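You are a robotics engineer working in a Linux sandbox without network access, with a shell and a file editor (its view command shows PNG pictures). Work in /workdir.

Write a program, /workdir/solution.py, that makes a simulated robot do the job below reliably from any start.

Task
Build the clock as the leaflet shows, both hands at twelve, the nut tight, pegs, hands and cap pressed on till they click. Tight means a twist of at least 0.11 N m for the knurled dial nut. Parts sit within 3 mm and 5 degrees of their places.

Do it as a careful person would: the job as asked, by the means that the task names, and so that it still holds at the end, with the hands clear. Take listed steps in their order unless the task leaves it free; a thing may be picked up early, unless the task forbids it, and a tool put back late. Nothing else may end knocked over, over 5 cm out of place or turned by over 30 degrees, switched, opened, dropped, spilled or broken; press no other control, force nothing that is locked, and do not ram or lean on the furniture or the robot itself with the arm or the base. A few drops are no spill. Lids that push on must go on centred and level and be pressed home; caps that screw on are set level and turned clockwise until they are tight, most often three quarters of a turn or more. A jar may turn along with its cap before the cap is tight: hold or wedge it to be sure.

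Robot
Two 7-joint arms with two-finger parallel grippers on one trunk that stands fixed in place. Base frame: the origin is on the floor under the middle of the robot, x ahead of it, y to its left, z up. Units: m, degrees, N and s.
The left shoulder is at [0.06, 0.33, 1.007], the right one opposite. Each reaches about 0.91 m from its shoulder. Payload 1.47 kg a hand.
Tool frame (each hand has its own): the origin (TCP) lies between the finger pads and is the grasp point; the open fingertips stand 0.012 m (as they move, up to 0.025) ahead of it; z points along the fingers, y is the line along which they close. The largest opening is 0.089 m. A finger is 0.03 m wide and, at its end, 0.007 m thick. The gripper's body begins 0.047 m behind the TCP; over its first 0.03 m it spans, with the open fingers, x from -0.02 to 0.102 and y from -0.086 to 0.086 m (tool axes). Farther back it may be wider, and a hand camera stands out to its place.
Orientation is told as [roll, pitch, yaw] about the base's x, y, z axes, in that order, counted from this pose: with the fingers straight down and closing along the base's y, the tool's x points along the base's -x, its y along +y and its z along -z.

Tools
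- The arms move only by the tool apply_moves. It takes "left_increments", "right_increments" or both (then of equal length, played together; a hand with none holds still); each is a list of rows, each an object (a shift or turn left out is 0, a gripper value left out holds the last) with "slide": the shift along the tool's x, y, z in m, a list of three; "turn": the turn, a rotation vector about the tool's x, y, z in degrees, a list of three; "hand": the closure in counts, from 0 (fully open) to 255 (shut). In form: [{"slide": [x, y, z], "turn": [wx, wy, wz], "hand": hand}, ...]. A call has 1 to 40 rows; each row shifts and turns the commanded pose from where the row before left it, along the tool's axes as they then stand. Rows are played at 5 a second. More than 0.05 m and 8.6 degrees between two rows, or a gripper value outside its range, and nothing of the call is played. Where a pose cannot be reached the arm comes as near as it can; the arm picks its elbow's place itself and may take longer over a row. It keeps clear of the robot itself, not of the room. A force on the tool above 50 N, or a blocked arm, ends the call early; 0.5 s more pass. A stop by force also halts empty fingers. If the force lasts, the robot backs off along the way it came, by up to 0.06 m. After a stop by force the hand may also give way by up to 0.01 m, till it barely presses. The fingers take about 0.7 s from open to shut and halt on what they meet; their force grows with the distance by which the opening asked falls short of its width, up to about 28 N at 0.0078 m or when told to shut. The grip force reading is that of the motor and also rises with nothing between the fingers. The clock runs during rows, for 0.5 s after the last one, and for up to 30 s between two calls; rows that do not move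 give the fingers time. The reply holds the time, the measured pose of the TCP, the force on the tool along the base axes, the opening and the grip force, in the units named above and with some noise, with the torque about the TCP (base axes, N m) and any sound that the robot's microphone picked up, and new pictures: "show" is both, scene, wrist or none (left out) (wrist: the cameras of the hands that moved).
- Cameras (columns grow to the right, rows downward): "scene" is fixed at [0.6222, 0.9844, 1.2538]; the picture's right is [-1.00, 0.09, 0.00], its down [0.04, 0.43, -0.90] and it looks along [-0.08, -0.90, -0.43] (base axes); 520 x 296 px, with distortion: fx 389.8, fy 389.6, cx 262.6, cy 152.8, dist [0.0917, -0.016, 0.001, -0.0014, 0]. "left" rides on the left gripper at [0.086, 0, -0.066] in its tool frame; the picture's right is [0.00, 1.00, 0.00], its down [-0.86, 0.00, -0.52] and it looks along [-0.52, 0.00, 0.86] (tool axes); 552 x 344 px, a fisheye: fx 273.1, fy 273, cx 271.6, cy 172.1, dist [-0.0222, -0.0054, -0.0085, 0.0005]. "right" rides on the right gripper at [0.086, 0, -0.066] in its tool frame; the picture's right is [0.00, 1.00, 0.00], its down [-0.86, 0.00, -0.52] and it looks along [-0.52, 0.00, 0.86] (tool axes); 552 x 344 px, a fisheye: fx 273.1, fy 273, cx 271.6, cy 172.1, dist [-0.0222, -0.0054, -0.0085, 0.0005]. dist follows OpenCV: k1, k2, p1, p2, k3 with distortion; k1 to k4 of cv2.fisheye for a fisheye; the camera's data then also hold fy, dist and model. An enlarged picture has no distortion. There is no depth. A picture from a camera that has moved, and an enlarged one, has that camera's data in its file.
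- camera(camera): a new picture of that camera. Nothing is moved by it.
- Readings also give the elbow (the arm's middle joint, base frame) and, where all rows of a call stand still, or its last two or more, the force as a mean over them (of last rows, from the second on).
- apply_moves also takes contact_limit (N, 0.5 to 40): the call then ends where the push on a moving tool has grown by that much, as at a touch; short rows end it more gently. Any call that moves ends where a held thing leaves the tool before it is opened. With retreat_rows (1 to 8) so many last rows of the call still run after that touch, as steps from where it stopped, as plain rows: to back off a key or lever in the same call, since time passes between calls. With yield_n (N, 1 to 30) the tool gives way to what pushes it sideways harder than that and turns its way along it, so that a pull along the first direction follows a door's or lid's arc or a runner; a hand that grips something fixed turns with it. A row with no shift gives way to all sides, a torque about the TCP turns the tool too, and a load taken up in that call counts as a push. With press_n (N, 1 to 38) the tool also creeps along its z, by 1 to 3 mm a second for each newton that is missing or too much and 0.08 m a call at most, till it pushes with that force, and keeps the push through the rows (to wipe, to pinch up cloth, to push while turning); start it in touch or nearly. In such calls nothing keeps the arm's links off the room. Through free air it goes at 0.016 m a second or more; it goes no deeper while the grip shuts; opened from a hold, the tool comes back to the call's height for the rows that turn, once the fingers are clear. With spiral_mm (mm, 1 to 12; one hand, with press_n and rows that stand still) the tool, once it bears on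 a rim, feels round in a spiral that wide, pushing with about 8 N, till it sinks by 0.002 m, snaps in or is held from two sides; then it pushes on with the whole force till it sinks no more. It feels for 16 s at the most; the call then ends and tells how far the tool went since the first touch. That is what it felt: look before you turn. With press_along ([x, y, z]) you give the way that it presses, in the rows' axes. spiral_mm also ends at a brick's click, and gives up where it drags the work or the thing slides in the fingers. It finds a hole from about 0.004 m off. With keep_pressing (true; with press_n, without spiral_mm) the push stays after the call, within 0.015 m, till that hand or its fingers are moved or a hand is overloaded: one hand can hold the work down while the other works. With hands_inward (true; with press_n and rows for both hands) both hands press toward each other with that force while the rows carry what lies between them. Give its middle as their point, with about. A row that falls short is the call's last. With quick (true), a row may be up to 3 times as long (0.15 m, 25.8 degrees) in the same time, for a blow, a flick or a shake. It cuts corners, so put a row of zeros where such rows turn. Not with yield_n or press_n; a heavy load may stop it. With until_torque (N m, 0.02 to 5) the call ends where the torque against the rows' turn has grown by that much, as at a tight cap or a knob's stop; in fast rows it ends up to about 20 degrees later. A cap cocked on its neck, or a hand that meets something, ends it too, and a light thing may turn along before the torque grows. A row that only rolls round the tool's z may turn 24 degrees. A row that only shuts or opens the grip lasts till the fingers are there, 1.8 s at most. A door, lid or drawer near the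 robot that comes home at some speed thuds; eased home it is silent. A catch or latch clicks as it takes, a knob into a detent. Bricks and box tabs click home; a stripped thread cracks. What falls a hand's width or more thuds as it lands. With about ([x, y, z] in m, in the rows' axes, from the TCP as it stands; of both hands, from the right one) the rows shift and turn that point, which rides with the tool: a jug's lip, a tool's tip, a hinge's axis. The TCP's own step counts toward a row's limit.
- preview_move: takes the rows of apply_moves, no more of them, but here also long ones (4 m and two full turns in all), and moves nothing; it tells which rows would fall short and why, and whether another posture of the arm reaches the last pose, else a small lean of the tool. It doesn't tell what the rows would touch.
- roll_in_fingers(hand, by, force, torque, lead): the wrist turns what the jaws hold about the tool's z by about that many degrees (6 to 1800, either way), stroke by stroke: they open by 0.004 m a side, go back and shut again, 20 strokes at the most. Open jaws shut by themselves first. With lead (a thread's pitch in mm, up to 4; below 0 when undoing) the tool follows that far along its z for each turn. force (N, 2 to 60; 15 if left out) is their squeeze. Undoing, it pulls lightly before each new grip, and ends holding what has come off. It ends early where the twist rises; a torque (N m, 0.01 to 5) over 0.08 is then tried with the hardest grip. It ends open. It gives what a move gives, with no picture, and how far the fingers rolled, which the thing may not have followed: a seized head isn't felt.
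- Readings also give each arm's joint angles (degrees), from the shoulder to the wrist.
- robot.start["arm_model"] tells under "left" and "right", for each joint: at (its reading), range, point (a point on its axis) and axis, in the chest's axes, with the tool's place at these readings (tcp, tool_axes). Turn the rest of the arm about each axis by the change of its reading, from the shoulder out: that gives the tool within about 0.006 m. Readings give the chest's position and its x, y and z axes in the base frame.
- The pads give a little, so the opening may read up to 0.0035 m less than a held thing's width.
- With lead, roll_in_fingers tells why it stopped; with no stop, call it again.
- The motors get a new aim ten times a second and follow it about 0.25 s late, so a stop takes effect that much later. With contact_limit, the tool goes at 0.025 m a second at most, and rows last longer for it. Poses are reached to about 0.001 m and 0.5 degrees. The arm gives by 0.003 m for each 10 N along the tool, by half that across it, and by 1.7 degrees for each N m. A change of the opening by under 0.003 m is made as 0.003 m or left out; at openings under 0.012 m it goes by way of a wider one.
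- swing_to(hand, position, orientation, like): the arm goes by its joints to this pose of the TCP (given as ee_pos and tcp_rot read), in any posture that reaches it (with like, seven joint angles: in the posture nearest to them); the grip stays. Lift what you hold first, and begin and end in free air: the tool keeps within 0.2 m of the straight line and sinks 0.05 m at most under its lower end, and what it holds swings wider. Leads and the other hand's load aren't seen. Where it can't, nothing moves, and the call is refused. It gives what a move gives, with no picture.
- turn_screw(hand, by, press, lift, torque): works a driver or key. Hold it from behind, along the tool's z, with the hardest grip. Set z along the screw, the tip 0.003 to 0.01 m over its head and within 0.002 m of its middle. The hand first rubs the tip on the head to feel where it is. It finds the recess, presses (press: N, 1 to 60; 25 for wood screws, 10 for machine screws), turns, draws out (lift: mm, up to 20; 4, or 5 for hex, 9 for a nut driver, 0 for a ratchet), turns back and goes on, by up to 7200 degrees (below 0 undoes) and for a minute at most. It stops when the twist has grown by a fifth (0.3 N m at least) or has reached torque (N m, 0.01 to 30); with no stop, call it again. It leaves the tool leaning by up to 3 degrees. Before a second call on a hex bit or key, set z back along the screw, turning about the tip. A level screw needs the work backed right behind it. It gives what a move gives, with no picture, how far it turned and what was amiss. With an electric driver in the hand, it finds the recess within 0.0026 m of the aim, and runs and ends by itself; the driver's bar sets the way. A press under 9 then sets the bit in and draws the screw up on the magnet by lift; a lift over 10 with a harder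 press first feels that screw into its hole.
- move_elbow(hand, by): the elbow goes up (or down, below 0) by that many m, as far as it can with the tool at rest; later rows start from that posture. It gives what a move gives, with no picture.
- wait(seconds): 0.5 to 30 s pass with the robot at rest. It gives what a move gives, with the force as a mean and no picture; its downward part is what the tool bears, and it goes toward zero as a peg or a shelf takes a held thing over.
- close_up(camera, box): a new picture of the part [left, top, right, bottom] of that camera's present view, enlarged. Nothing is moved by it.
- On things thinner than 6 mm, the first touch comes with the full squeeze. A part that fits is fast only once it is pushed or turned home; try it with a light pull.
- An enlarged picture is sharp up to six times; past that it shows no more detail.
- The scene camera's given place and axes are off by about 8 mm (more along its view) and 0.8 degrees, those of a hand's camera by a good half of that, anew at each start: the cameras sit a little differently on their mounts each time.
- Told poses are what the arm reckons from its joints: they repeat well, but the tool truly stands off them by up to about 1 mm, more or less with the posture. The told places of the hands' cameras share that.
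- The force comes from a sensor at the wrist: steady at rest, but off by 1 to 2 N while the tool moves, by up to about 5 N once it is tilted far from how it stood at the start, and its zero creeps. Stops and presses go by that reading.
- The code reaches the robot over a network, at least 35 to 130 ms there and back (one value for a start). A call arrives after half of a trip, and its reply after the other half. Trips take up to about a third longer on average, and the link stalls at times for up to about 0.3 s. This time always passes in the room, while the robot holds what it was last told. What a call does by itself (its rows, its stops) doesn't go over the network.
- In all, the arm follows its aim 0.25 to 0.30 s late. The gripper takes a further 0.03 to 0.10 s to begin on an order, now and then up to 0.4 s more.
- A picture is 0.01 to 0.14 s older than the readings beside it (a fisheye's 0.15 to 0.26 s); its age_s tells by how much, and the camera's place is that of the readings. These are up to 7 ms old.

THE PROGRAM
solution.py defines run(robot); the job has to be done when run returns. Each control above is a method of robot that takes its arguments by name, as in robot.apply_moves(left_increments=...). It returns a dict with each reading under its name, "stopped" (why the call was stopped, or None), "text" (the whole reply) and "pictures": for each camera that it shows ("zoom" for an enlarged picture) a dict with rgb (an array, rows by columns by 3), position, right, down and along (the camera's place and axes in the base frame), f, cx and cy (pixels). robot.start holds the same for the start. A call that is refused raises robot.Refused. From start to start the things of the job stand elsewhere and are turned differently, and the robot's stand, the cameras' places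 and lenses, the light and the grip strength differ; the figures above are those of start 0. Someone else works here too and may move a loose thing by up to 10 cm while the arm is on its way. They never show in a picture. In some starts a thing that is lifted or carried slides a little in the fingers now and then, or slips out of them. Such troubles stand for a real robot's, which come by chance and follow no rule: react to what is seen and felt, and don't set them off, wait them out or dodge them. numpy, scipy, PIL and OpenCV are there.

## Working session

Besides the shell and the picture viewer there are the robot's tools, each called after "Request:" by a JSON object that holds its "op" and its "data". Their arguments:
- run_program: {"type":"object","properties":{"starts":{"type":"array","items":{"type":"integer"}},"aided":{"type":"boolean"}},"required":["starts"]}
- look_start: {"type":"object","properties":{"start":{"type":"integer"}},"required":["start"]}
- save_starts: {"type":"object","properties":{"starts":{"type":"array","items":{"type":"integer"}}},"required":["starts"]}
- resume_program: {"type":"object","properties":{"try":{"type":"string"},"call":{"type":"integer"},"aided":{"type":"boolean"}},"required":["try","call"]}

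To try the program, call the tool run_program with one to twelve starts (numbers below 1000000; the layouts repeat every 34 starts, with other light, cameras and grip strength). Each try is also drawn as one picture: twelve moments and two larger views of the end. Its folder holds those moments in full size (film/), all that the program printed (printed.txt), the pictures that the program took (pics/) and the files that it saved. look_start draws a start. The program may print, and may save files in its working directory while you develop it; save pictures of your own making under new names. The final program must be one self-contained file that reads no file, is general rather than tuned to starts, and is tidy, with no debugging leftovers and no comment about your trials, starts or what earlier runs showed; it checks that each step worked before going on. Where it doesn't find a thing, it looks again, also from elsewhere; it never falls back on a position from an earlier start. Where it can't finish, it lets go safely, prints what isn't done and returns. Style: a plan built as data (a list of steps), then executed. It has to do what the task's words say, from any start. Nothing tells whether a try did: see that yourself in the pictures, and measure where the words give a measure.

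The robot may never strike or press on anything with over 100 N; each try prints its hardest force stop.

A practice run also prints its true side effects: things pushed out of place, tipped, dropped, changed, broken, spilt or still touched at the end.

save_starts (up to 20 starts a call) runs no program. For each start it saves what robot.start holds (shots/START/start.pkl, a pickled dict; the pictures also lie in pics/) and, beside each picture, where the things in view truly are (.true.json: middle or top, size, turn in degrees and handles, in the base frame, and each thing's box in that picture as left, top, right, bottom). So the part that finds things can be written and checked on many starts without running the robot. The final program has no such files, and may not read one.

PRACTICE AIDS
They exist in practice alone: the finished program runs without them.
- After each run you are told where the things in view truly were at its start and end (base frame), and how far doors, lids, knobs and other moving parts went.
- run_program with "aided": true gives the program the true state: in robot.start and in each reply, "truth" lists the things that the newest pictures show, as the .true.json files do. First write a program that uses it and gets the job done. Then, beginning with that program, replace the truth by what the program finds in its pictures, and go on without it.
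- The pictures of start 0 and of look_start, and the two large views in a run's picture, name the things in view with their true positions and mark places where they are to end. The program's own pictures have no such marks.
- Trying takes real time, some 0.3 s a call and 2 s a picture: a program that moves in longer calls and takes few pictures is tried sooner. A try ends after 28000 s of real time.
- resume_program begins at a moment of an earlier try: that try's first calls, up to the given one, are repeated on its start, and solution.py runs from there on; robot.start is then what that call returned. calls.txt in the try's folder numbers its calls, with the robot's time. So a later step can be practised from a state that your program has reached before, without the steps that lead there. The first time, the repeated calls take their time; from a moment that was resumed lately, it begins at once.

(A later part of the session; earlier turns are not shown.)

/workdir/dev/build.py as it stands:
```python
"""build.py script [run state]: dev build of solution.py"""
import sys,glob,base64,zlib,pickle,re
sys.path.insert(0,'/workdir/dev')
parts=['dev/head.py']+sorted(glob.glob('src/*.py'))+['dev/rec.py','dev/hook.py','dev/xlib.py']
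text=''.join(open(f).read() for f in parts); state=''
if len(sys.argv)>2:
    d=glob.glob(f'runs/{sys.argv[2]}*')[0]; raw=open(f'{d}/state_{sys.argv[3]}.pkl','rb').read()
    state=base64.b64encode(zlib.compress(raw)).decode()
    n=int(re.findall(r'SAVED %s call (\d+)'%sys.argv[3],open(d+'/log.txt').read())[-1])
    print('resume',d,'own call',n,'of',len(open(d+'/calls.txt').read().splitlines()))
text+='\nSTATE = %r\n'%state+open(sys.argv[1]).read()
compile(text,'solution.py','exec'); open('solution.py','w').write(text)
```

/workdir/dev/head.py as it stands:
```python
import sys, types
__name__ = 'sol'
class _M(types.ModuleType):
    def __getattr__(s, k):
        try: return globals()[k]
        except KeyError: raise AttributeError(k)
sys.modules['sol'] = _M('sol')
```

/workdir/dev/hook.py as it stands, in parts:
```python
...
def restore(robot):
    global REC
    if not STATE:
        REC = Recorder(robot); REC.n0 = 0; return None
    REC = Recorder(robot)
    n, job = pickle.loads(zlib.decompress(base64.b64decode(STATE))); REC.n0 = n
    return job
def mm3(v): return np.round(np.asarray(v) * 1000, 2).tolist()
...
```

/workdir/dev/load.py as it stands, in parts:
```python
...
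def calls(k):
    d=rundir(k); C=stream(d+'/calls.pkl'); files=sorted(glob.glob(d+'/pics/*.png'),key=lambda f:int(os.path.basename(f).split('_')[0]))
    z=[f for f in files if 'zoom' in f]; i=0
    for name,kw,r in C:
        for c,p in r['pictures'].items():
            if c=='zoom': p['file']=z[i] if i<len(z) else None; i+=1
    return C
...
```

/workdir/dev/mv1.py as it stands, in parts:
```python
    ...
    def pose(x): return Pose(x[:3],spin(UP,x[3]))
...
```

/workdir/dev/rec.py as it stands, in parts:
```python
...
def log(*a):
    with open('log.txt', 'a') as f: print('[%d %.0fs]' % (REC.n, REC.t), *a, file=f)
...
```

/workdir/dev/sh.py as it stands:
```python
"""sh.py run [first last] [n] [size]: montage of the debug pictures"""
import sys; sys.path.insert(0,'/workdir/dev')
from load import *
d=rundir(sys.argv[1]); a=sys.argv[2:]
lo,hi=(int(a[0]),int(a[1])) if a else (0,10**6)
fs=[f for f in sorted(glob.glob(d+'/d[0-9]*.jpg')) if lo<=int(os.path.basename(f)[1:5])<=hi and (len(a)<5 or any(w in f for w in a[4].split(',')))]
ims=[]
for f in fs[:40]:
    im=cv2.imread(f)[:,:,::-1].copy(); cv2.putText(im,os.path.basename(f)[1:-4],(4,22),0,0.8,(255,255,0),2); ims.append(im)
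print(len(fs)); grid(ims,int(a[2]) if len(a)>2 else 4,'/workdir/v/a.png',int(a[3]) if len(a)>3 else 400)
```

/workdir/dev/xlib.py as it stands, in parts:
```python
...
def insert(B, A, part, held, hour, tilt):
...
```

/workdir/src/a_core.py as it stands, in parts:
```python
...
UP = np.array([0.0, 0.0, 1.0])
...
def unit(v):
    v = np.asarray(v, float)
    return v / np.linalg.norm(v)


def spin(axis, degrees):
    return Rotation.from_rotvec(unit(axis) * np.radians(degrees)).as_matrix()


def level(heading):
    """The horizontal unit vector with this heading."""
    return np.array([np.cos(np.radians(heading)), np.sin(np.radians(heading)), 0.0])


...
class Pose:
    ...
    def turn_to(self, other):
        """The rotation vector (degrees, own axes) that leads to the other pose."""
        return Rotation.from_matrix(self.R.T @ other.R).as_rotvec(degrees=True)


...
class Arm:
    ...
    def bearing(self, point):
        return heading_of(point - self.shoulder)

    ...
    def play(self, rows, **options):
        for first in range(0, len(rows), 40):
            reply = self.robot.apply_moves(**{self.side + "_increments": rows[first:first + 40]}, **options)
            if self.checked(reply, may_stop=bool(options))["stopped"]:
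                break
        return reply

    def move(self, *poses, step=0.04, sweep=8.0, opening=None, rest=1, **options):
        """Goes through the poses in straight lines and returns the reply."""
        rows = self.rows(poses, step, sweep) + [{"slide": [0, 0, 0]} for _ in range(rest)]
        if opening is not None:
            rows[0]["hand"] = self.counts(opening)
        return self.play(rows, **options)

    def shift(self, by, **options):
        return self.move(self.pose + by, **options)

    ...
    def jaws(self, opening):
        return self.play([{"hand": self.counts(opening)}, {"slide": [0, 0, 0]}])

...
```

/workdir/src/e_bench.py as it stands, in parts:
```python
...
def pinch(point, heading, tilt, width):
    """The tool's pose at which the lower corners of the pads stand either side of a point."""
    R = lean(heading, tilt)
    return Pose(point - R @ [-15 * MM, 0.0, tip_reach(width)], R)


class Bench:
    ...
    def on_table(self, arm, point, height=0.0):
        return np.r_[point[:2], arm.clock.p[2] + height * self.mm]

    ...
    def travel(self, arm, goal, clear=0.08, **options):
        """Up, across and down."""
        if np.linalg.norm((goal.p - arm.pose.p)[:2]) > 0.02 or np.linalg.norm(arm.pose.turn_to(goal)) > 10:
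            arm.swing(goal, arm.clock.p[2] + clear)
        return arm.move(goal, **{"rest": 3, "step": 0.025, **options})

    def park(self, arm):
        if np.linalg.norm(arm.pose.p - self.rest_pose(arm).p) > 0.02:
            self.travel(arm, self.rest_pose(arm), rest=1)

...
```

Request:
{"op": "resume_program", "data": {"try": "022_start11", "call": 164}}

```text
start 11: the program ran to its end; ended at 427 s after 141 calls; force stops 0; side effects: none; picture: runs/026_start11/film.png
truly, at the start (base frame, m): clock case middle [0.701, 0.008, 0.754], turned -87.0 degrees; clock movement middle [0.563, 0.239, 0.771], turned -85.0 degrees; printed clock dial middle [0.704, 0.333, 0.781], turned -85.0 degrees; rubber washer middle [0.544, 0.331, 0.753], turned -85.0 degrees; brass washer middle [0.538, 0.407, 0.753], turned -85.0 degrees; teal hour peg middle [0.541, -0.273, 0.75], turned 146.0 degrees; teal hour peg middle [0.567, -0.334, 0.757], turned -87.0 degrees; orange hour peg middle [0.621, -0.28, 0.757], turned -87.0 degrees; teal hour peg middle [0.599, -0.121, 0.743], turned 114.0 degrees; teal hour peg middle [0.488, -0.191, 0.743], turned 68.0 degrees; orange hour peg middle [0.651, -0.156, 0.75], turned 35.0 degrees; teal hour peg middle [0.616, -0.215, 0.75], turned 15.0 degrees; teal hour peg middle [0.604, -0.336, 0.75], turned -100.0 degrees; orange hour peg middle [0.727, -0.344, 0.75], turned 14.0 degrees; teal hour peg middle [0.675, -0.226, 0.757], turned -87.0 degrees; teal hour peg middle [0.654, -0.296, 0.75], turned -2.0 degrees
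truly, at the end (base frame, m): clock case middle [0.699, 0.008, 0.754], turned -85.0 degrees; clock movement middle [0.686, 0.008, 0.772], turned -85.0 degrees; printed clock dial middle [0.679, 0.006, 0.764], turned -85.0 degrees; brass washer middle [0.679, 0.007, 0.767], turned -136.0 degrees; teal hour peg middle [0.541, -0.273, 0.75], turned 89.0 degrees; teal hour peg middle [0.567, -0.335, 0.757], turned -87.0 degrees; orange hour peg middle [0.744, 0.012, 0.765], turned -64.0 degrees; teal hour peg middle [0.599, -0.121, 0.743], turned 114.0 degrees; teal hour peg middle [0.716, -0.047, 0.771], turned -158.0 degrees; orange hour peg middle [0.651, -0.157, 0.75], turned 108.0 degrees; teal hour peg middle [0.616, -0.216, 0.75], turned 62.0 degrees; teal hour peg middle [0.604, -0.337, 0.75], turned 150.0 degrees; orange hour peg middle [0.727, -0.344, 0.75], turned 61.0 degrees; teal hour peg middle [0.675, -0.227, 0.757], turned -87.0 degrees; teal hour peg middle [0.654, -0.297, 0.75], turned 42.0 degrees; orange hour peg middle [0.562, -0.232, 0.757], turned -87.0 degrees
```

```bash
cd /workdir && cat runs/026_start11/log.txt | cut -c1-200 | tail -n +7; python dev/sh.py 026 195 999 6 300
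```

```text
[12 245s] SAVED stem call 176
[15 251s] [ -0.7  48.3   1.3 109.5 -86.1 -59.6  -8.7]
[15 251s] take z [ 0.2602 -0.8627 -0.4336] [-0.4356 -0.5056  0.7447]
[17 255s] [  6.2  35.2   0.9 121.1 -79.3 -56.6  -8.3]
[18 257s] near p [527.2, -23.3, 873.5] F [0.9, -0.3, 1.0] w 24.1 []
[19 257s] ([1.28, 0.4, 0.07], [0.3, -0.1, 0.0]) 0.9830508474576272
[20 259s] at p [537.3, -31.7, 858.0] F [0.8, 0.0, 0.5] w 24.1 []
[20 259s] [0.59, 0.05, -0.07]
[21 261s] shut p [537.3, -31.5, 858.0] F [0.7, -0.1, 0.4] w 13.3 []
[21 261s]  p [552.4, -74.8, 830.8] F [-0.5, -0.6, -0.3] w 4.7
[26 264s] in hand ([-0.01, -0.49, 0.0], [0.4, 0.1, 0.0]) 0.9125
[27 264s] ([0.84, 0.49, -1.24], [-0.7, 1.9, 0.0]) 0.7909090909090909
[34 274s] hole [[0.5, 0.19, 0.0]]
[39 279s] [-0.01, 0.47, -0.16]
[43 287s] in p [715.0, -47.6, 806.0] F [0.1, -0.1, 0.4] w 13.3 ['stopped in row 10 (left hand): the force on the tool changed by as much as was asked']
[43 287s] [0.39, -1.13, 7.74]
[45 287s] in hand ([2.4, -0.13, -0.49], [-0.7, -14.2, 0.0]) 1.0
[47 289s] SAVED peg2 call 211
[52 297s] touch p [721.5, -50.8, 810.7] F [0.2, -0.1, 0.6] w 0.0 ['stopped in row 9 (left hand): the force on the tool changed by as much as was asked']
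[52 297s] [0.22, -0.28, 5.04]
[54 300s] push p [721.9, -51.1, 810.7] F [0.4, 0.1, 1.6] w 0.0 ['stopped in row 13 (left hand): the force on the tool changed by as much as was asked']
[54 300s] [0.62, -0.58, 5.04]
[55 304s] push p [724.2, -52.0, 810.8] F [0.0, 0.4, 2.0] w 0.0 ['stopped in row 17 (left hand): the force on the tool changed by as much as was asked']
[55 304s] [2.92, -1.48, 5.14]
[56 309s] push p [728.8, -56.1, 808.1] F [-1.5, 0.1, 18.3] w 0.0 []
[56 309s] [7.52, -5.58, 2.44]
[57 314s] push p [732.0, -59.3, 800.4] F [0.4, 0.0, -0.7] w 0.0 ['stopped in row 22 (left hand): the arm was blocked']
[57 314s] [10.72, -8.78, -5.26]
[58 319s] push p [733.3, -60.6, 794.6] F [-3.8, 2.2, 10.7] w 0.0 []
[58 319s] [12.02, -10.08, -11.06]
[59 324s] push p [737.1, -65.6, 791.2] F [-2.4, -1.6, 23.6] w 0.0 []
[59 324s] [15.82, -15.08, -14.46]
[60 330s] push p [744.1, -68.9, 793.4] F [-2.1, 2.4, 7.6] w 0.0 ['stopped in row 22 (left hand): the arm was blocked (hand on something outside)']
[60 330s] [22.82, -18.38, -12.26]
[67 337s] found brass washer ([538.99, 407.76, 753.15], [0.0, 0.0, -0.1]) 1.0
[67 337s] [ -7.5 -17.7  -0.9 149.5  -0.3  23.3   0.1]
[70 341s] close ([538.63, 407.73, 753.18], [0.0, 0.0, -0.1]) 1.0
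[71 343s] down p [532.0, 406.6, 778.5] F [0.2, -0.6, -0.2] w 29.9 []
[72 344s] shut p [532.0, 407.0, 778.5] F [0.5, -0.4, 0.0] w 22.3 []
[74 348s] up p [532.2, 407.2, 840.1] F [0.2, -0.5, -0.2] w 22.3 []
[75 348s] in hand ([-0.02, 0.35, 0.19], [0.2, 1.1, 0.0]) 0.9906542056074766
[79 353s] tip [-0.04, -0.03, 1.87] 0.2911392405063291
[80 355s] thread p [675.3, 9.6, 811.0] F [0.2, -0.3, 0.1] w 22.3 ['stopped in row 7 (left hand): the force on the tool changed by as much as was asked']
[84 358s] thread p [674.4, 10.6, 802.5] F [0.3, -0.2, 0.7] w 22.3 ['stopped in row 4 (left hand): the force on the tool changed by as much as was asked']
[84 358s] [-0.53, -0.08, 10.14]
[95 374s] ram p [681.4, 7.7, 794.1] F [-0.2, 0.4, -0.1] w 13.3 []
[95 374s] [0.46, 0.09, 0.05]
[99 378s] SAVED brass call 263
21
```

View /workdir/v/a.png

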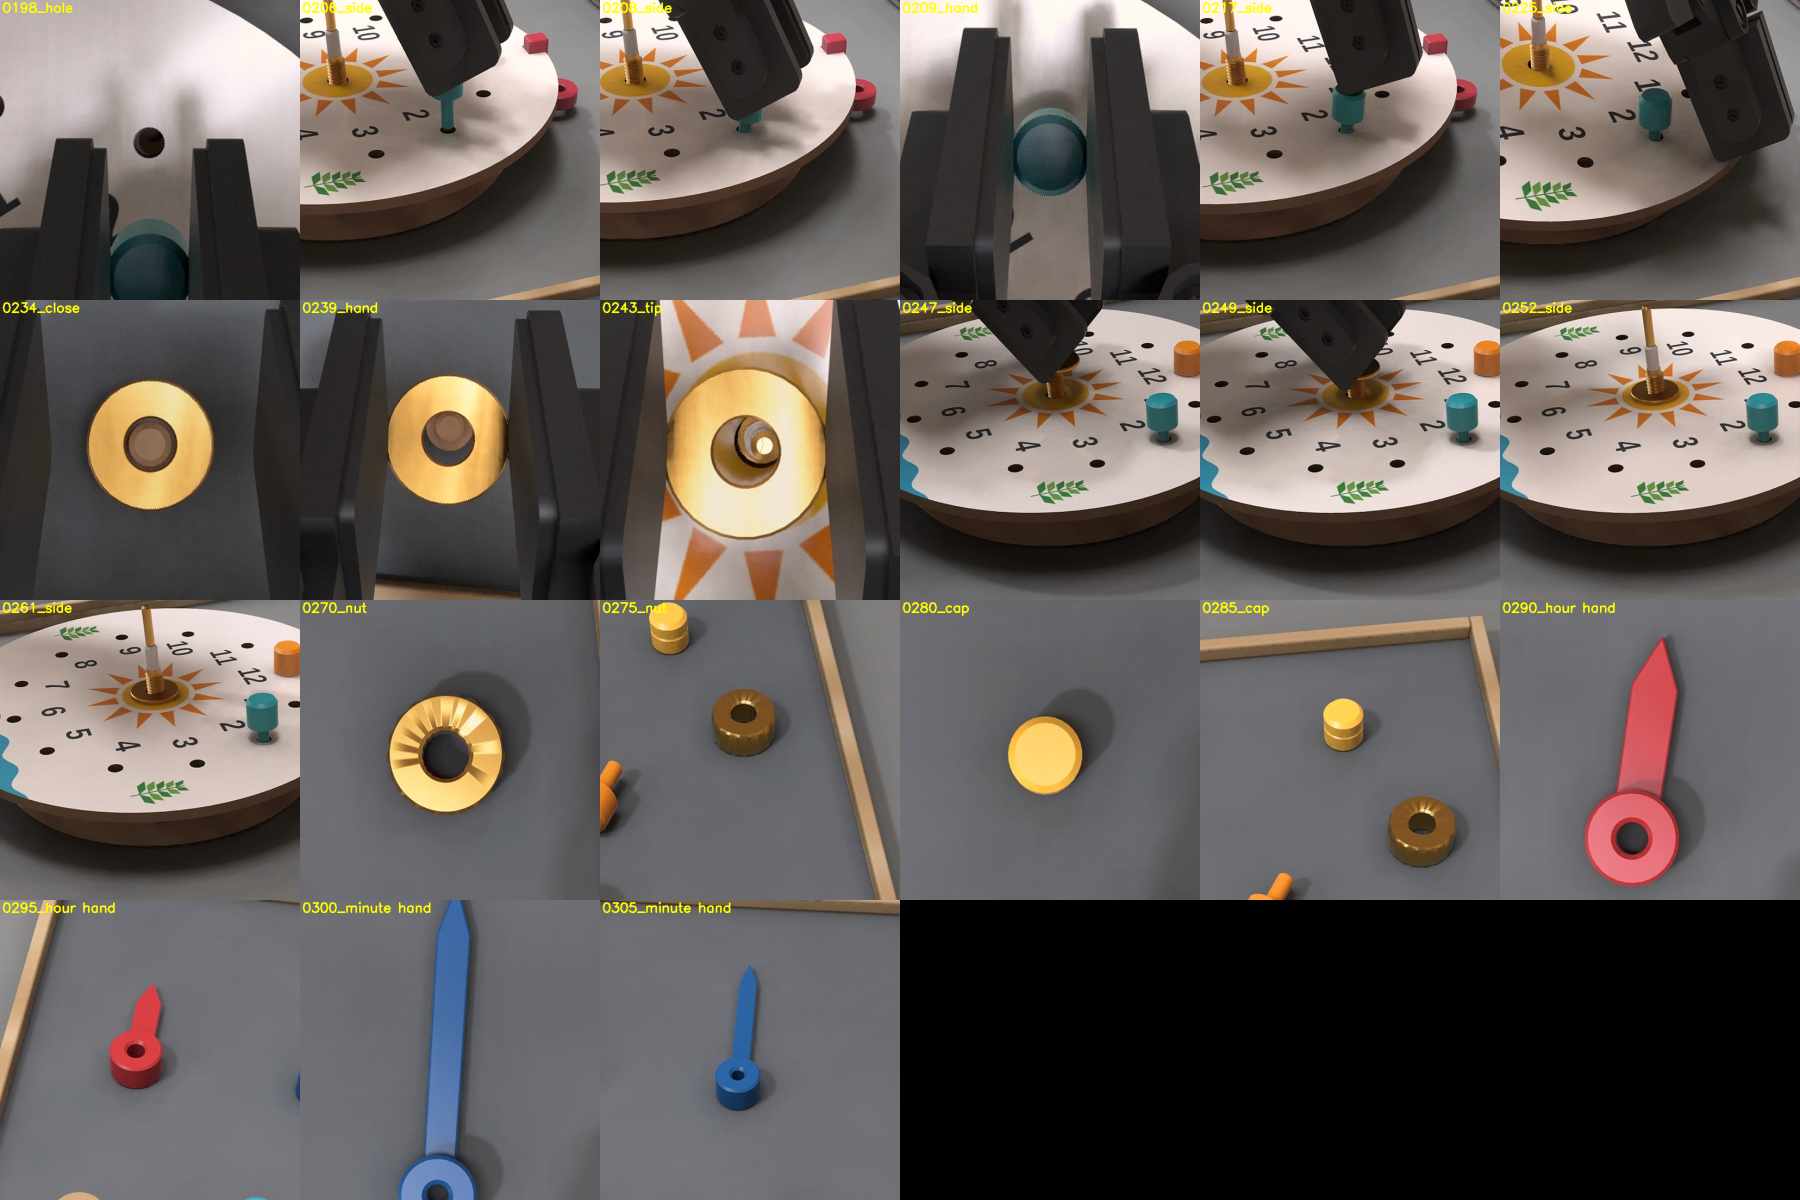

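```bash
cd /workdir && cat > dev/x10.py <<'E'
def run(robot):
    B = restore(robot); L, R = B.left, B.right; u = B.mm; B.park(R); A = L; A.jaws(0)
    def rep(what, r, p0): log(what, 'moved', mm3((A.pose.p - p0) @ F), 'F', np.round((A.force - f0) @ F, 1), 'turn', np.round(g.turn_to(A.pose), 1), (r['stopped'] or '')[:60])
    for xy, tilt in (((0.66, 0.145), 5), ((0.66, 0.145), 40), ((0.78, 0.14), 20)):
        P = B.on_table(A, xy); h = A.bearing(P); F = spin(UP, h); g = pinch(P, h, tilt, 0); d = P - A.shoulder; log('====', tilt, np.hypot(d[0], d[1]), np.degrees(np.arctan2(-d[2], np.hypot(d[0], d[1]))))
        def touch():
            B.travel(A, g + 0.01 * UP); A.move(g + 0.004 * UP); f = A.force; A.move(g + -0.004 * UP, step=0.001, contact_limit=2); return A.pose.p, f
        def lift():
            p = A.pose.p; A.shift(0.06 * UP, step=0.02); log('lift', mm3((A.pose.p - p) @ F))
        for back in (0, 0.3):
            p0, f0 = touch(); way = -UP - back * level(h)
            for i in range(3): rep('plain %.1f' % back, A.shift(0.006 * way, step=0.002, contact_limit=40), p0)
            rep('still', A.play([{'slide': [0, 0, 0]}] * 3), p0); lift()
        p0, f0 = touch(); rep('press', A.play([{'slide': [0, 0, 0]}] * 10, press_n=30, press_along=(-UP @ A.pose.R).tolist()), p0); rep('still', A.play([{'slide': [0, 0, 0]}] * 3), p0); lift()
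        p0, f0 = touch(); rep('press yield', A.play([{'slide': [0, 0, 0]}] * 10, press_n=30, yield_n=1, press_along=(-UP @ A.pose.R).tolist()), p0); lift()
        p0, f0 = touch(); rep('press back', A.play([{'slide': [0, 0, 0]}] * 10, press_n=30, press_along=(unit(way) @ A.pose.R).tolist()), p0); lift()
E
python dev/build.py dev/x10.py 026 brass
```

```text
resume runs/026_start11 own call 263 of 305
```

Request:
{"op": "resume_program", "data": {"try": "026_start11", "call": 263}}

```text
start 11: the program ran to its end; ended at 547 s after 106 calls; force stops 0; side effects: ck peg5 on the floor; picture: runs/027_start11/film.png
truly, at the start (base frame, m): clock case middle [0.701, 0.008, 0.754], turned -87.0 degrees; clock movement middle [0.563, 0.239, 0.771], turned -85.0 degrees; printed clock dial middle [0.704, 0.333, 0.781], turned -85.0 degrees; rubber washer middle [0.544, 0.331, 0.753], turned -85.0 degrees; brass washer middle [0.538, 0.407, 0.753], turned -85.0 degrees; teal hour peg middle [0.541, -0.273, 0.75], turned 146.0 degrees; teal hour peg middle [0.567, -0.334, 0.757], turned -87.0 degrees; orange hour peg middle [0.621, -0.28, 0.757], turned -87.0 degrees; teal hour peg middle [0.599, -0.121, 0.743], turned 114.0 degrees; teal hour peg middle [0.488, -0.191, 0.743], turned 68.0 degrees; orange hour peg middle [0.651, -0.156, 0.75], turned 35.0 degrees; teal hour peg middle [0.616, -0.215, 0.75], turned 15.0 degrees; teal hour peg middle [0.604, -0.336, 0.75], turned -100.0 degrees; orange hour peg middle [0.727, -0.344, 0.75], turned 14.0 degrees; teal hour peg middle [0.675, -0.226, 0.757], turned -87.0 degrees; teal hour peg middle [0.654, -0.296, 0.75], turned -2.0 degrees
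truly, at the end (base frame, m): clock case middle [0.701, 0.007, 0.754], turned -85.0 degrees; clock movement middle [0.687, 0.006, 0.772], turned -85.0 degrees; printed clock dial middle [0.681, 0.006, 0.764], turned -86.0 degrees; brass washer middle [0.681, 0.005, 0.767], turned -119.0 degrees; teal hour peg middle [0.541, -0.273, 0.75], turned 89.0 degrees; teal hour peg middle [0.567, -0.335, 0.757], turned -87.0 degrees; orange hour peg middle [0.747, 0.011, 0.765], turned -64.0 degrees; teal hour peg middle [0.599, -0.121, 0.743], turned 114.0 degrees; teal hour peg middle [0.121, -0.23, 0.003], turned -76.0 degrees; orange hour peg middle [0.651, -0.157, 0.75], turned 108.0 degrees; teal hour peg middle [0.616, -0.216, 0.75], turned 62.0 degrees; teal hour peg middle [0.604, -0.337, 0.75], turned 150.0 degrees; orange hour peg middle [0.727, -0.344, 0.75], turned 61.0 degrees; teal hour peg middle [0.675, -0.227, 0.757], turned -87.0 degrees; teal hour peg middle [0.654, -0.297, 0.75], turned 42.0 degrees; orange hour peg middle [0.562, -0.232, 0.757], turned -87.0 degrees
```

```bash
cd /workdir && cat runs/027_start11/log.txt | cut -d']' -f2- | cut -c1-170
```

```text
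 ==== 5 0.6279100652163494 23.236918914367816
 plain 0.0 moved [0.22, -0.04, 0.0] F [-5.3  0.2  9.3] turn [ 0.2 -0.1 -0.1] 
 plain 0.0 moved [0.32, -0.01, -0.1] F [-10.8   0.2  18.8] turn [ 0.2 -0.3 -0.1] 
 plain 0.0 moved [0.44, -0.07, -0.2] F [-16.4   0.3  28.4] turn [ 0.2 -0.5 -0.1] 
 still moved [0.44, -0.07, -0.2] F [-16.5   0.3  28.5] turn [ 0.2 -0.5 -0.1] 
 lift [-0.22, 0.04, 41.9]
 plain 0.3 moved [0.0, 0.0, 0.0] F [-1.  -0.4  8.2] turn [-0.1  0.2  0.2] 
 plain 0.3 moved [-0.1, -0.03, 0.0] F [-4.2 -0.4 16.6] turn [-0.1  0.3  0.2] 
 plain 0.3 moved [-0.19, -0.06, 0.0] F [-5.   0.1 23.7] turn [-0.   0.5  0.2] 
 still moved [-0.19, -0.06, 0.0] F [-5.1  0.1 23.8] turn [-0.   0.5  0.2] 
 lift [-4.62, 0.04, 41.6]
 press moved [0.51, 0.05, -0.2] F [-15.5   0.1  29.4] turn [-0.1 -0.5  0.1] 
 still moved [0.51, 0.05, -0.2] F [-15.6   0.3  29.5] turn [-0.1 -0.5  0.1] 
 lift [-1.68, 0.01, 40.0]
 press yield moved [0.99, 0.2, -0.6] F [ 1.3  0.1 28.4] turn [-0.4 -2.2  0.1] 
 lift [-9.71, -0.06, 35.4]
 press back moved [-0.26, -0.18, 0.0] F [-6.3  0.  33.4] turn [-0.   0.6  0.1] 
 lift [-6.73, 0.44, 33.6]
 ==== 40 0.6279100652163494 23.236918914367816
 plain 0.0 moved [0.13, -0.07, -0.1] F [-5.  -0.2  9.1] turn [-0.4  0.3 -0.2] 
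 plain 0.0 moved [0.13, -0.07, -0.2] F [-10.2  -0.1  18.4] turn [-0.3  0.5 -0.2] 
 plain 0.0 moved [0.03, -0.1, -0.2] F [-15.1   0.3  27.6] turn [-0.2  0.7 -0.1] 
 still moved [0.15, -0.16, -0.2] F [-15.1  -0.3  27.6] turn [-0.1  0.6 -0.1] 
 lift [0.12, -0.38, 42.3]
 plain 0.3 moved [-0.13, 0.07, 0.0] F [-2.9  0.2  8.5] turn [-0.1  0.6 -0.2] 
 plain 0.3 moved [-0.32, 0.01, -0.1] F [-3.5  0.1 15.8] turn [-0.1  1.  -0.2] 
 plain 0.3 moved [-0.7, -0.11, 0.0] F [-4.5  1.  23. ] turn [-0.   1.6 -0.1] 
 still moved [-0.7, -0.11, 0.0] F [-4.5  1.  23.1] turn [-0.   1.6 -0.1] 
 lift [-3.25, 0.36, 42.4]
 press moved [-0.29, -0.09, -0.1] F [-16.4   0.1  29.3] turn [-0.1  0.8  0.1] 
 still moved [-0.19, -0.06, -0.1] F [-16.3   0.1  29.3] turn [-0.1  0.8  0.1] 
 lift [0.35, -0.1, 40.4]
 press yield moved [-0.41, -0.02, -0.3] F [-2.1  0.1 30. ] turn [ 0.2  2.5 -0.1] 
 lift [-5.95, -0.05, 35.5]
 press back moved [-0.92, -0.07, -0.3] F [-7.5  0.3 33.7] turn [ 0.2  2.2 -0.1] 
 lift [-5.03, 0.02, 34.0]
 ==== 20 0.7446932589999725 19.90179961960758
 plain 0.0 moved [0.51, 0.03, 0.0] F [-4.2 -0.2  7.7] turn [-0.1  0.2  0.1] 
 plain 0.0 moved [0.85, -0.09, -0.1] F [-8.1 -0.2 14.5] turn [-0.1  0.3  0.1] 
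 plain 0.0 moved [2.25, 0.08, 0.0] F [-12.6   0.6  20.6] turn [0.1 0.2 0.1] 
 still moved [2.28, -0.02, 0.0] F [-12.2   0.5  20.6] turn [0.1 0.2 0.1] 
 lift [-1.61, -0.94, 42.2]
 plain 0.3 moved [0.03, -0.1, 0.0] F [-2.7  0.2  6.4] turn [-0.1  0.2  0.2] 
 plain 0.3 moved [-0.17, -0.15, 0.0] F [-3.2 -0.1 12. ] turn [-0.1  0.5  0.2] 
 plain 0.3 moved [-0.29, -0.08, 0.0] F [-3.9 -0.3 17.6] turn [-0.1  0.9  0.2] 
 still moved [-0.29, -0.08, 0.0] F [-3.9 -0.3 17.6] turn [-0.1  0.9  0.2] 
 lift [-4.03, 0.39, 42.1]
 press moved [3.25, 0.24, -0.1] F [-17.5  -0.4  30. ] turn [ 0.1  0.5 -0.2] 
 still moved [3.34, 0.26, -0.1] F [-17.4  -0.3  29.9] turn [ 0.1  0.5 -0.2] 
 lift [-2.64, -0.59, 32.7]
 press yield moved [1.8, -0.15, 0.2] F [-0.3 -0.5 27.7] turn [ 0.1  0.2 -0.2] 
 lift [-8.51, -0.28, 29.0]
 press back moved [-0.51, -0.03, 0.1] F [-8.3 -0.5 33.4] turn [-0.1  1.8  0. ] 
 lift [-7.55, 0.39, 26.4]
```

View /workdir/runs/027_start11/film.png

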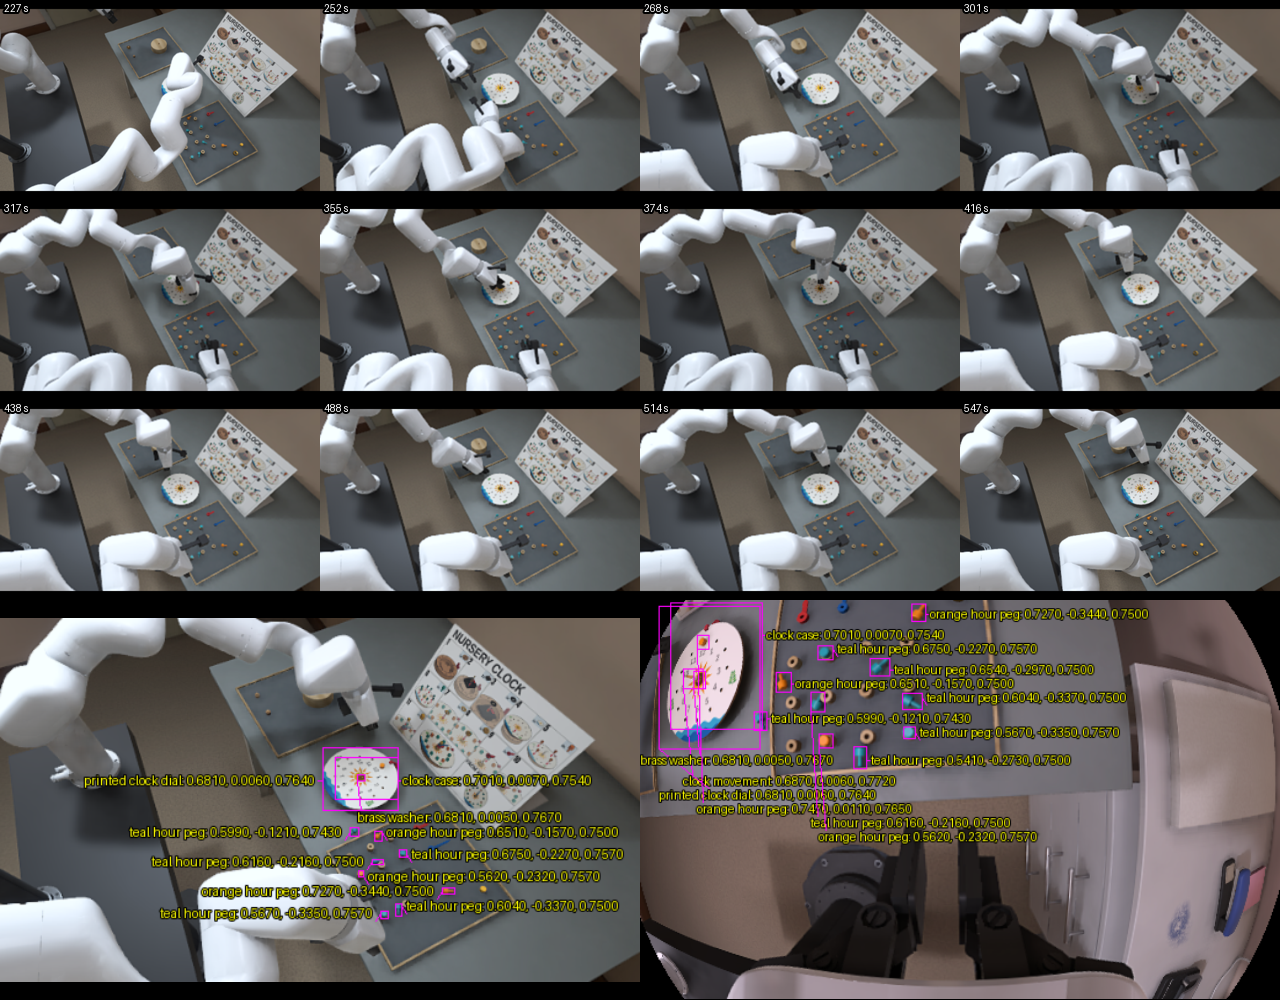

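```bash
cd /workdir && python - <<'E'
import sys; sys.path.insert(0,'dev')
from load import *
C=calls('027')
for i,(n,kw,r) in enumerate(C):
    if i and 'left_ee_pos' in r:
        t=[l[:100] for l in r['text'].split('\n') if not l.startswith(('left_','right_','time','chest','right joints','left joints','stopped in'))]
        if t or i<9: print(i,n,r['time'],r['left_ee_pos'],r['right_ee_pos'],r['left_force'],t)
E
```

```text
1 apply_moves 379.1 [0.4802, 0.38, 1.0066] [0.6329, -0.3257, 0.8515] [0.3, 0.1, -0.2] ['stops so far: 1']
2 swing_to 382.4 [0.4801, 0.3801, 1.0065] [0.4799, -0.3795, 1.0066] [0.2, -0.1, 0.0] ['stops so far: 1']
3 apply_moves 383.5 [0.4801, 0.3801, 1.0066] [0.4798, -0.381, 1.0069] [0.1, -0.2, 0.0] ['stops so far: 1']
4 apply_moves 384.6 [0.4801, 0.3801, 1.0066] [0.4799, -0.381, 1.007] [0.0, -0.1, 0.0] ['stops so far: 1']
5 swing_to 386.6 [0.6719, 0.1403, 0.8524] [0.4797, -0.3814, 1.007] [0.2, 0.1, -0.2] ['stops so far: 1']
6 apply_moves 388.6 [0.6728, 0.1425, 0.7736] [0.4803, -0.3802, 1.0072] [-0.1, 0.1, -0.3] ['stops so far: 1']
7 apply_moves 389.6 [0.6727, 0.1411, 0.7667] [0.4803, -0.3801, 1.0072] [-0.1, 0.2, -0.1] ['stops so far: 1']
8 apply_moves 391.6 [0.6719, 0.1412, 0.7624] [0.4803, -0.3801, 1.0072] [-0.1, 0.2, 0.2] ['stops so far: 1']
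9 apply_moves 393.2 [0.6721, 0.1411, 0.7624] [0.48, -0.3802, 1.0073] [-5.1, 1.9, 9.2] ['stops so far: 1']
10 apply_moves 394.7 [0.6722, 0.1411, 0.7623] [0.4795, -0.3803, 1.0074] [-10.4, 3.6, 18.7] ['stops so far: 1']
11 apply_moves 396.3 [0.6723, 0.141, 0.7622] [0.4792, -0.3803, 1.0075] [-15.7, 5.3, 28.3] ['stops so far: 1']
12 apply_moves 397.5 [0.6723, 0.141, 0.7622] [0.4792, -0.3803, 1.0075] [-15.8, 5.4, 28.4] ['stops so far: 1']
13 apply_moves 399.0 [0.6721, 0.1411, 0.8041] [0.4801, -0.3804, 1.0071] [0.3, -0.1, 0.1] ['stops so far: 1']
14 apply_moves 400.7 [0.6725, 0.1411, 0.7729] [0.4801, -0.3804, 1.0071] [0.1, 0.0, -0.1] ['stops so far: 1']
15 apply_moves 401.8 [0.6721, 0.1417, 0.7669] [0.4801, -0.3804, 1.0071] [0.1, 0.3, -0.3] ['stops so far: 1']
16 apply_moves 403.8 [0.6722, 0.1416, 0.7624] [0.4801, -0.3804, 1.0071] [0.0, 0.0, 0.1] ['stops so far: 1']
17 apply_moves 405.4 [0.6722, 0.1416, 0.7624] [0.4799, -0.3804, 1.0072] [-1.0, 0.2, 7.9] ['stops so far: 1']
18 apply_moves 406.9 [0.6721, 0.1416, 0.7624] [0.4797, -0.3804, 1.0073] [-4.0, 1.1, 16.3] ['stops so far: 1']
19 apply_moves 408.5 [0.672, 0.1416, 0.7624] [0.4795, -0.3802, 1.0074] [-4.6, 1.9, 23.4] ['stops so far: 1']
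20 apply_moves 409.7 [0.672, 0.1416, 0.7624] [0.4795, -0.3802, 1.0074] [-4.7, 1.9, 23.5] ['stops so far: 1']
21 apply_moves 411.2 [0.6676, 0.143, 0.804] [0.4802, -0.3803, 1.0072] [0.1, 0.1, -0.3] ['stops so far: 1']
22 apply_moves 412.8 [0.6723, 0.1417, 0.7724] [0.4802, -0.3802, 1.0072] [-0.1, 0.2, 0.1] ['stops so far: 1']
23 apply_moves 413.8 [0.672, 0.1408, 0.7673] [0.4802, -0.3802, 1.0072] [0.0, 0.0, 0.0] ['stops so far: 1']
24 apply_moves 415.9 [0.6729, 0.1415, 0.7624] [0.4802, -0.3803, 1.0072] [-0.2, 0.2, 0.4] ['stops so far: 1']
25 apply_moves 418.4 [0.6734, 0.1414, 0.7622] [0.4792, -0.3803, 1.0076] [-14.8, 4.7, 29.4] ['stops so far: 1']
26 apply_moves 419.6 [0.6734, 0.1414, 0.7622] [0.4792, -0.3803, 1.0076] [-14.8, 4.9, 29.5] ['stops so far: 1']
27 apply_moves 421.1 [0.6718, 0.1419, 0.8022] [0.4801, -0.3802, 1.0071] [0.1, 0.0, -0.1] ['stops so far: 1']
28 apply_moves 422.7 [0.672, 0.1409, 0.7736] [0.4801, -0.3803, 1.0071] [-0.1, 0.0, -0.1] ['stops so far: 1']
29 apply_moves 423.7 [0.6728, 0.1412, 0.7673] [0.4801, -0.3802, 1.0071] [0.1, 0.3, -0.1] ['stops so far: 1']
30 apply_moves 425.7 [0.673, 0.1411, 0.7624] [0.4801, -0.3803, 1.0071] [-0.2, -0.2, 0.1] ['stops so far: 1']
31 apply_moves 428.3 [0.674, 0.141, 0.7618] [0.4797, -0.3804, 1.0074] [1.4, 0.0, 28.3] ['stops so far: 1']
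32 apply_moves 429.9 [0.6647, 0.1438, 0.7972] [0.4803, -0.3803, 1.0071] [0.1, 0.2, -0.5] ['stops so far: 1']
33 apply_moves 431.4 [0.6727, 0.1416, 0.7729] [0.4803, -0.3803, 1.0071] [0.0, 0.1, -0.1] ['stops so far: 1']
34 apply_moves 432.4 [0.6718, 0.1407, 0.7663] [0.4803, -0.3802, 1.0071] [0.1, 0.0, -0.2] ['stops so far: 1']
35 apply_moves 434.3 [0.6724, 0.1414, 0.7625] [0.4803, -0.3803, 1.0071] [0.0, 0.0, 0.2] ['stops so far: 1']
36 apply_moves 436.9 [0.6721, 0.1413, 0.7625] [0.4796, -0.3804, 1.0074] [-5.9, 1.9, 33.2] ['stops so far: 1']
37 apply_moves 438.4 [0.6658, 0.1437, 0.7961] [0.4802, -0.3802, 1.0071] [-0.1, -0.2, -0.2] ['stops so far: 1']
38 apply_moves 439.6 [0.6654, 0.1436, 0.8522] [0.4802, -0.3802, 1.0071] [0.0, 0.4, -0.4] ['stops so far: 1']
39 apply_moves 440.5 [0.6657, 0.1435, 0.8748] [0.4802, -0.3803, 1.0071] [-0.1, -0.1, 0.0] ['stops so far: 1']
40 swing_to 442.6 [0.656, 0.1462, 0.876] [0.4802, -0.3802, 1.0071] [0.4, -0.6, -0.2] ['stops so far: 1']
41 apply_moves 444.8 [0.6564, 0.1464, 0.7753] [0.4802, -0.3803, 1.0071] [0.3, -0.5, 0.3] ['stops so far: 1']
42 apply_moves 445.8 [0.656, 0.1455, 0.7705] [0.4802, -0.3803, 1.0071] [0.4, -0.4, 0.1] ['stops so far: 1']
43 apply_moves 447.7 [0.6553, 0.1468, 0.7653] [0.4802, -0.3802, 1.0071] [0.5, -0.5, 0.2] ['stops so far: 1']
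44 apply_moves 449.3 [0.6554, 0.1467, 0.7652] [0.4799, -0.3803, 1.0072] [-4.4, 0.9, 9.2] ['stops so far: 1']
45 apply_moves 450.9 [0.6554, 0.1467, 0.7651] [0.4798, -0.3804, 1.0074] [-9.4, 2.5, 18.5] ['stops so far: 1']
46 apply_moves 452.6 [0.6553, 0.1467, 0.7651] [0.4795, -0.3804, 1.0075] [-14.0, 4.3, 27.7] ['stops so far: 1']
47 apply_moves 453.8 [0.6554, 0.1466, 0.7651] [0.4796, -0.3804, 1.0075] [-14.1, 3.7, 27.7] ['stops so far: 1']
48 apply_moves 455.2 [0.6554, 0.1462, 0.8074] [0.4801, -0.3802, 1.007] [0.6, -0.5, -0.2] ['stops so far: 1']
49 apply_moves 456.8 [0.6564, 0.1465, 0.7755] [0.4801, -0.3802, 1.007] [0.4, -0.5, 0.2] ['stops so far: 1']
50 apply_moves 457.7 [0.6559, 0.146, 0.7698] [0.4801, -0.3802, 1.007] [0.5, -0.5, 0.2] ['stops so far: 1']
51 apply_moves 459.8 [0.6555, 0.146, 0.765] [0.4801, -0.3803, 1.007] [0.5, -0.2, 0.1] ['stops so far: 1']
52 apply_moves 461.3 [0.6554, 0.1461, 0.765] [0.4799, -0.3803, 1.0071] [-2.2, 0.5, 8.7] ['stops so far: 1']
53 apply_moves 462.9 [0.6552, 0.1461, 0.7649] [0.4797, -0.3803, 1.0072] [-2.8, 0.6, 16.0] ['stops so far: 1']
54 apply_moves 464.4 [0.6548, 0.1461, 0.765] [0.4795, -0.3802, 1.0072] [-3.5, 1.8, 23.2] ['stops so far: 1']
55 apply_moves 465.6 [0.6548, 0.1461, 0.765] [0.4795, -0.3802, 1.0072] [-3.5, 1.8, 23.3] ['stops so far: 1']
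56 apply_moves 467.0 [0.6518, 0.1474, 0.8074] [0.4803, -0.3802, 1.0071] [0.6, -0.4, 0.1] ['stops so far: 1']
57 apply_moves 468.6 [0.6564, 0.1463, 0.7761] [0.4803, -0.3803, 1.0071] [0.5, -0.4, 0.2] ['stops so far: 1']
58 apply_moves 469.5 [0.656, 0.1456, 0.7693] [0.4803, -0.3802, 1.0071] [0.6, -0.7, 0.2] ['stops so far: 1']
59 apply_moves 471.6 [0.6568, 0.1466, 0.7652] [0.4803, -0.3803, 1.0071] [0.6, -0.5, 0.6] ['stops so far: 1']
60 apply_moves 474.2 [0.6565, 0.1466, 0.7651] [0.4792, -0.3802, 1.0073] [-15.0, 4.2, 29.5] ['stops so far: 1']
61 apply_moves 475.4 [0.6566, 0.1466, 0.7651] [0.4792, -0.3802, 1.0073] [-14.9, 4.2, 29.5] ['stops so far: 1']
62 apply_moves 476.7 [0.6569, 0.1464, 0.8055] [0.4802, -0.3802, 1.0071] [0.7, -0.4, 0.1] ['stops so far: 1']
63 apply_moves 478.3 [0.6561, 0.1459, 0.7761] [0.4802, -0.3803, 1.0071] [0.6, -0.5, 0.2] ['stops so far: 1']
64 apply_moves 479.3 [0.6563, 0.1456, 0.7695] [0.4802, -0.3803, 1.0071] [0.4, -0.5, 0.2] ['stops so far: 1']
65 apply_moves 481.2 [0.6556, 0.1472, 0.7652] [0.4802, -0.3803, 1.0071] [0.5, -0.3, 0.6] ['stops so far: 1']
66 apply_moves 483.8 [0.6552, 0.1473, 0.7649] [0.4796, -0.3805, 1.0073] [-1.6, 0.2, 30.2] ['stops so far: 1']
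67 apply_moves 485.2 [0.6495, 0.149, 0.8004] [0.4803, -0.3802, 1.007] [0.6, -0.7, 0.2] ['stops so far: 1']
68 apply_moves 486.7 [0.6558, 0.1464, 0.7754] [0.4803, -0.3802, 1.007] [0.6, -0.3, 0.2] ['stops so far: 1']
69 apply_moves 487.7 [0.656, 0.1462, 0.7698] [0.4803, -0.3801, 1.007] [0.6, -0.4, 0.0] ['stops so far: 1']
70 apply_moves 489.8 [0.6562, 0.1463, 0.765] [0.4803, -0.3802, 1.007] [0.4, -0.3, 0.5] ['stops so far: 1']
71 apply_moves 492.4 [0.6553, 0.1465, 0.7647] [0.4795, -0.3802, 1.0076] [-6.5, 2.1, 33.7] ['stops so far: 1']
72 apply_moves 493.8 [0.6505, 0.148, 0.7987] [0.4803, -0.3802, 1.007] [0.5, -0.5, -0.2] ['stops so far: 1']
73 apply_moves 495.1 [0.6507, 0.1482, 0.8569] [0.4803, -0.3802, 1.007] [0.5, -0.5, 0.3] ['stops so far: 1']
74 swing_to 497.0 [0.7853, 0.1385, 0.8551] [0.4804, -0.3803, 1.007] [0.3, -0.2, -0.1] ['stops so far: 1']
75 apply_moves 499.0 [0.7858, 0.138, 0.7758] [0.4803, -0.3803, 1.007] [0.3, 0.0, -0.2] ['stops so far: 1']
76 apply_moves 500.0 [0.7858, 0.1392, 0.7697] [0.4803, -0.3802, 1.007] [0.3, 0.1, 0.0] ['stops so far: 1']
77 apply_moves 501.9 [0.7856, 0.139, 0.7648] [0.4803, -0.3803, 1.007] [0.4, -0.2, 0.4] ['stops so far: 1']
78 apply_moves 503.5 [0.7861, 0.1389, 0.7648] [0.48, -0.3803, 1.0071] [-3.8, 1.0, 7.7] ['stops so far: 1']
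79 apply_moves 505.0 [0.7864, 0.1387, 0.7647] [0.4798, -0.3803, 1.0072] [-7.6, 2.0, 14.5] ['stops so far: 1']
80 apply_moves 506.6 [0.7878, 0.1385, 0.7648] [0.4795, -0.3803, 1.0073] [-11.7, 3.9, 20.6] ['stops so far: 1']
81 apply_moves 507.8 [0.7878, 0.1384, 0.7648] [0.4795, -0.3803, 1.0073] [-11.4, 3.7, 20.6] ['stops so far: 1']
82 apply_moves 509.1 [0.786, 0.1379, 0.807] [0.4803, -0.3802, 1.0072] [0.1, -0.4, -0.4] ['stops so far: 1']
83 apply_moves 510.7 [0.7856, 0.1389, 0.7755] [0.4803, -0.3802, 1.0072] [0.2, -0.2, 0.2] ['stops so far: 1']
84 apply_moves 511.7 [0.7858, 0.1389, 0.7695] [0.4803, -0.3802, 1.0072] [0.3, -0.3, 0.1] ['stops so far: 1']
85 apply_moves 513.5 [0.7855, 0.1385, 0.765] [0.4803, -0.3803, 1.0072] [0.2, 0.1, 0.0] ['stops so far: 1']
86 apply_moves 515.1 [0.7855, 0.1384, 0.765] [0.4801, -0.3803, 1.0073] [-2.3, 0.6, 6.5] ['stops so far: 1']
87 apply_moves 516.7 [0.7853, 0.1384, 0.765] [0.4799, -0.3803, 1.0073] [-2.8, 0.4, 12.1] ['stops so far: 1']
88 apply_moves 518.2 [0.7852, 0.1385, 0.765] [0.4798, -0.3803, 1.0074] [-3.6, 0.4, 17.7] ['stops so far: 1']
89 apply_moves 519.4 [0.7852, 0.1385, 0.765] [0.4798, -0.3803, 1.0074] [-3.6, 0.4, 17.7] ['stops so far: 1']
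90 apply_moves 520.8 [0.7814, 0.1399, 0.8071] [0.4803, -0.3802, 1.0072] [0.1, -0.2, -0.2] ['stops so far: 1']
91 apply_moves 522.3 [0.786, 0.1382, 0.7748] [0.4803, -0.3803, 1.0072] [0.4, -0.4, 0.1] ['stops so far: 1']
92 apply_moves 523.3 [0.7852, 0.1387, 0.7692] [0.4803, -0.3802, 1.0072] [0.3, -0.1, 0.1] ['stops so far: 1']
93 apply_moves 525.2 [0.7852, 0.1384, 0.765] [0.4803, -0.3803, 1.0072] [0.0, -0.2, 0.4] ['stops so far: 1']
94 apply_moves 527.7 [0.7884, 0.1378, 0.7649] [0.479, -0.3803, 1.0076] [-16.7, 4.0, 30.1] ['stops so far: 1']
95 apply_moves 528.9 [0.7885, 0.1378, 0.7649] [0.479, -0.3803, 1.0076] [-16.6, 4.0, 30.0] ['stops so far: 1']
96 apply_moves 530.3 [0.7858, 0.1379, 0.7976] [0.4801, -0.3802, 1.0071] [0.2, -0.3, -0.2] ['stops so far: 1']
97 apply_moves 531.7 [0.7864, 0.1394, 0.7754] [0.4801, -0.3802, 1.0071] [0.3, -0.4, 0.0] ['stops so far: 1']
98 apply_moves 532.6 [0.785, 0.1385, 0.7693] [0.4801, -0.3803, 1.0071] [0.4, -0.4, 0.0] ['stops so far: 1']
99 apply_moves 534.7 [0.7856, 0.1381, 0.7647] [0.4801, -0.3803, 1.0071] [0.1, -0.1, 0.4] ['stops so far: 1']
100 apply_moves 537.2 [0.7873, 0.1375, 0.7649] [0.4796, -0.3803, 1.0074] [0.0, -0.8, 27.7] ['stops so far: 1']
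101 apply_moves 538.6 [0.779, 0.1394, 0.7939] [0.4801, -0.3801, 1.0073] [0.2, -0.4, 0.1] ['stops so far: 1']
102 apply_moves 540.0 [0.7856, 0.1391, 0.7746] [0.4801, -0.3802, 1.0073] [0.1, -0.1, 0.1] ['stops so far: 1']
103 apply_moves 540.9 [0.7854, 0.1382, 0.7697] [0.4801, -0.3801, 1.0073] [0.1, -0.2, -0.1] ['stops so far: 1']
104 apply_moves 542.8 [0.7853, 0.1382, 0.765] [0.4801, -0.3801, 1.0073] [0.4, -0.2, 0.2] ['stops so far: 1']
105 apply_moves 545.3 [0.7848, 0.1383, 0.7651] [0.4795, -0.3805, 1.0072] [-8.1, 1.4, 33.3] ['stops so far: 1']
106 apply_moves 546.7 [0.7776, 0.1406, 0.7915] [0.4803, -0.3801, 1.0071] [0.1, -0.3, -0.2] ['stops so far: 1']
```

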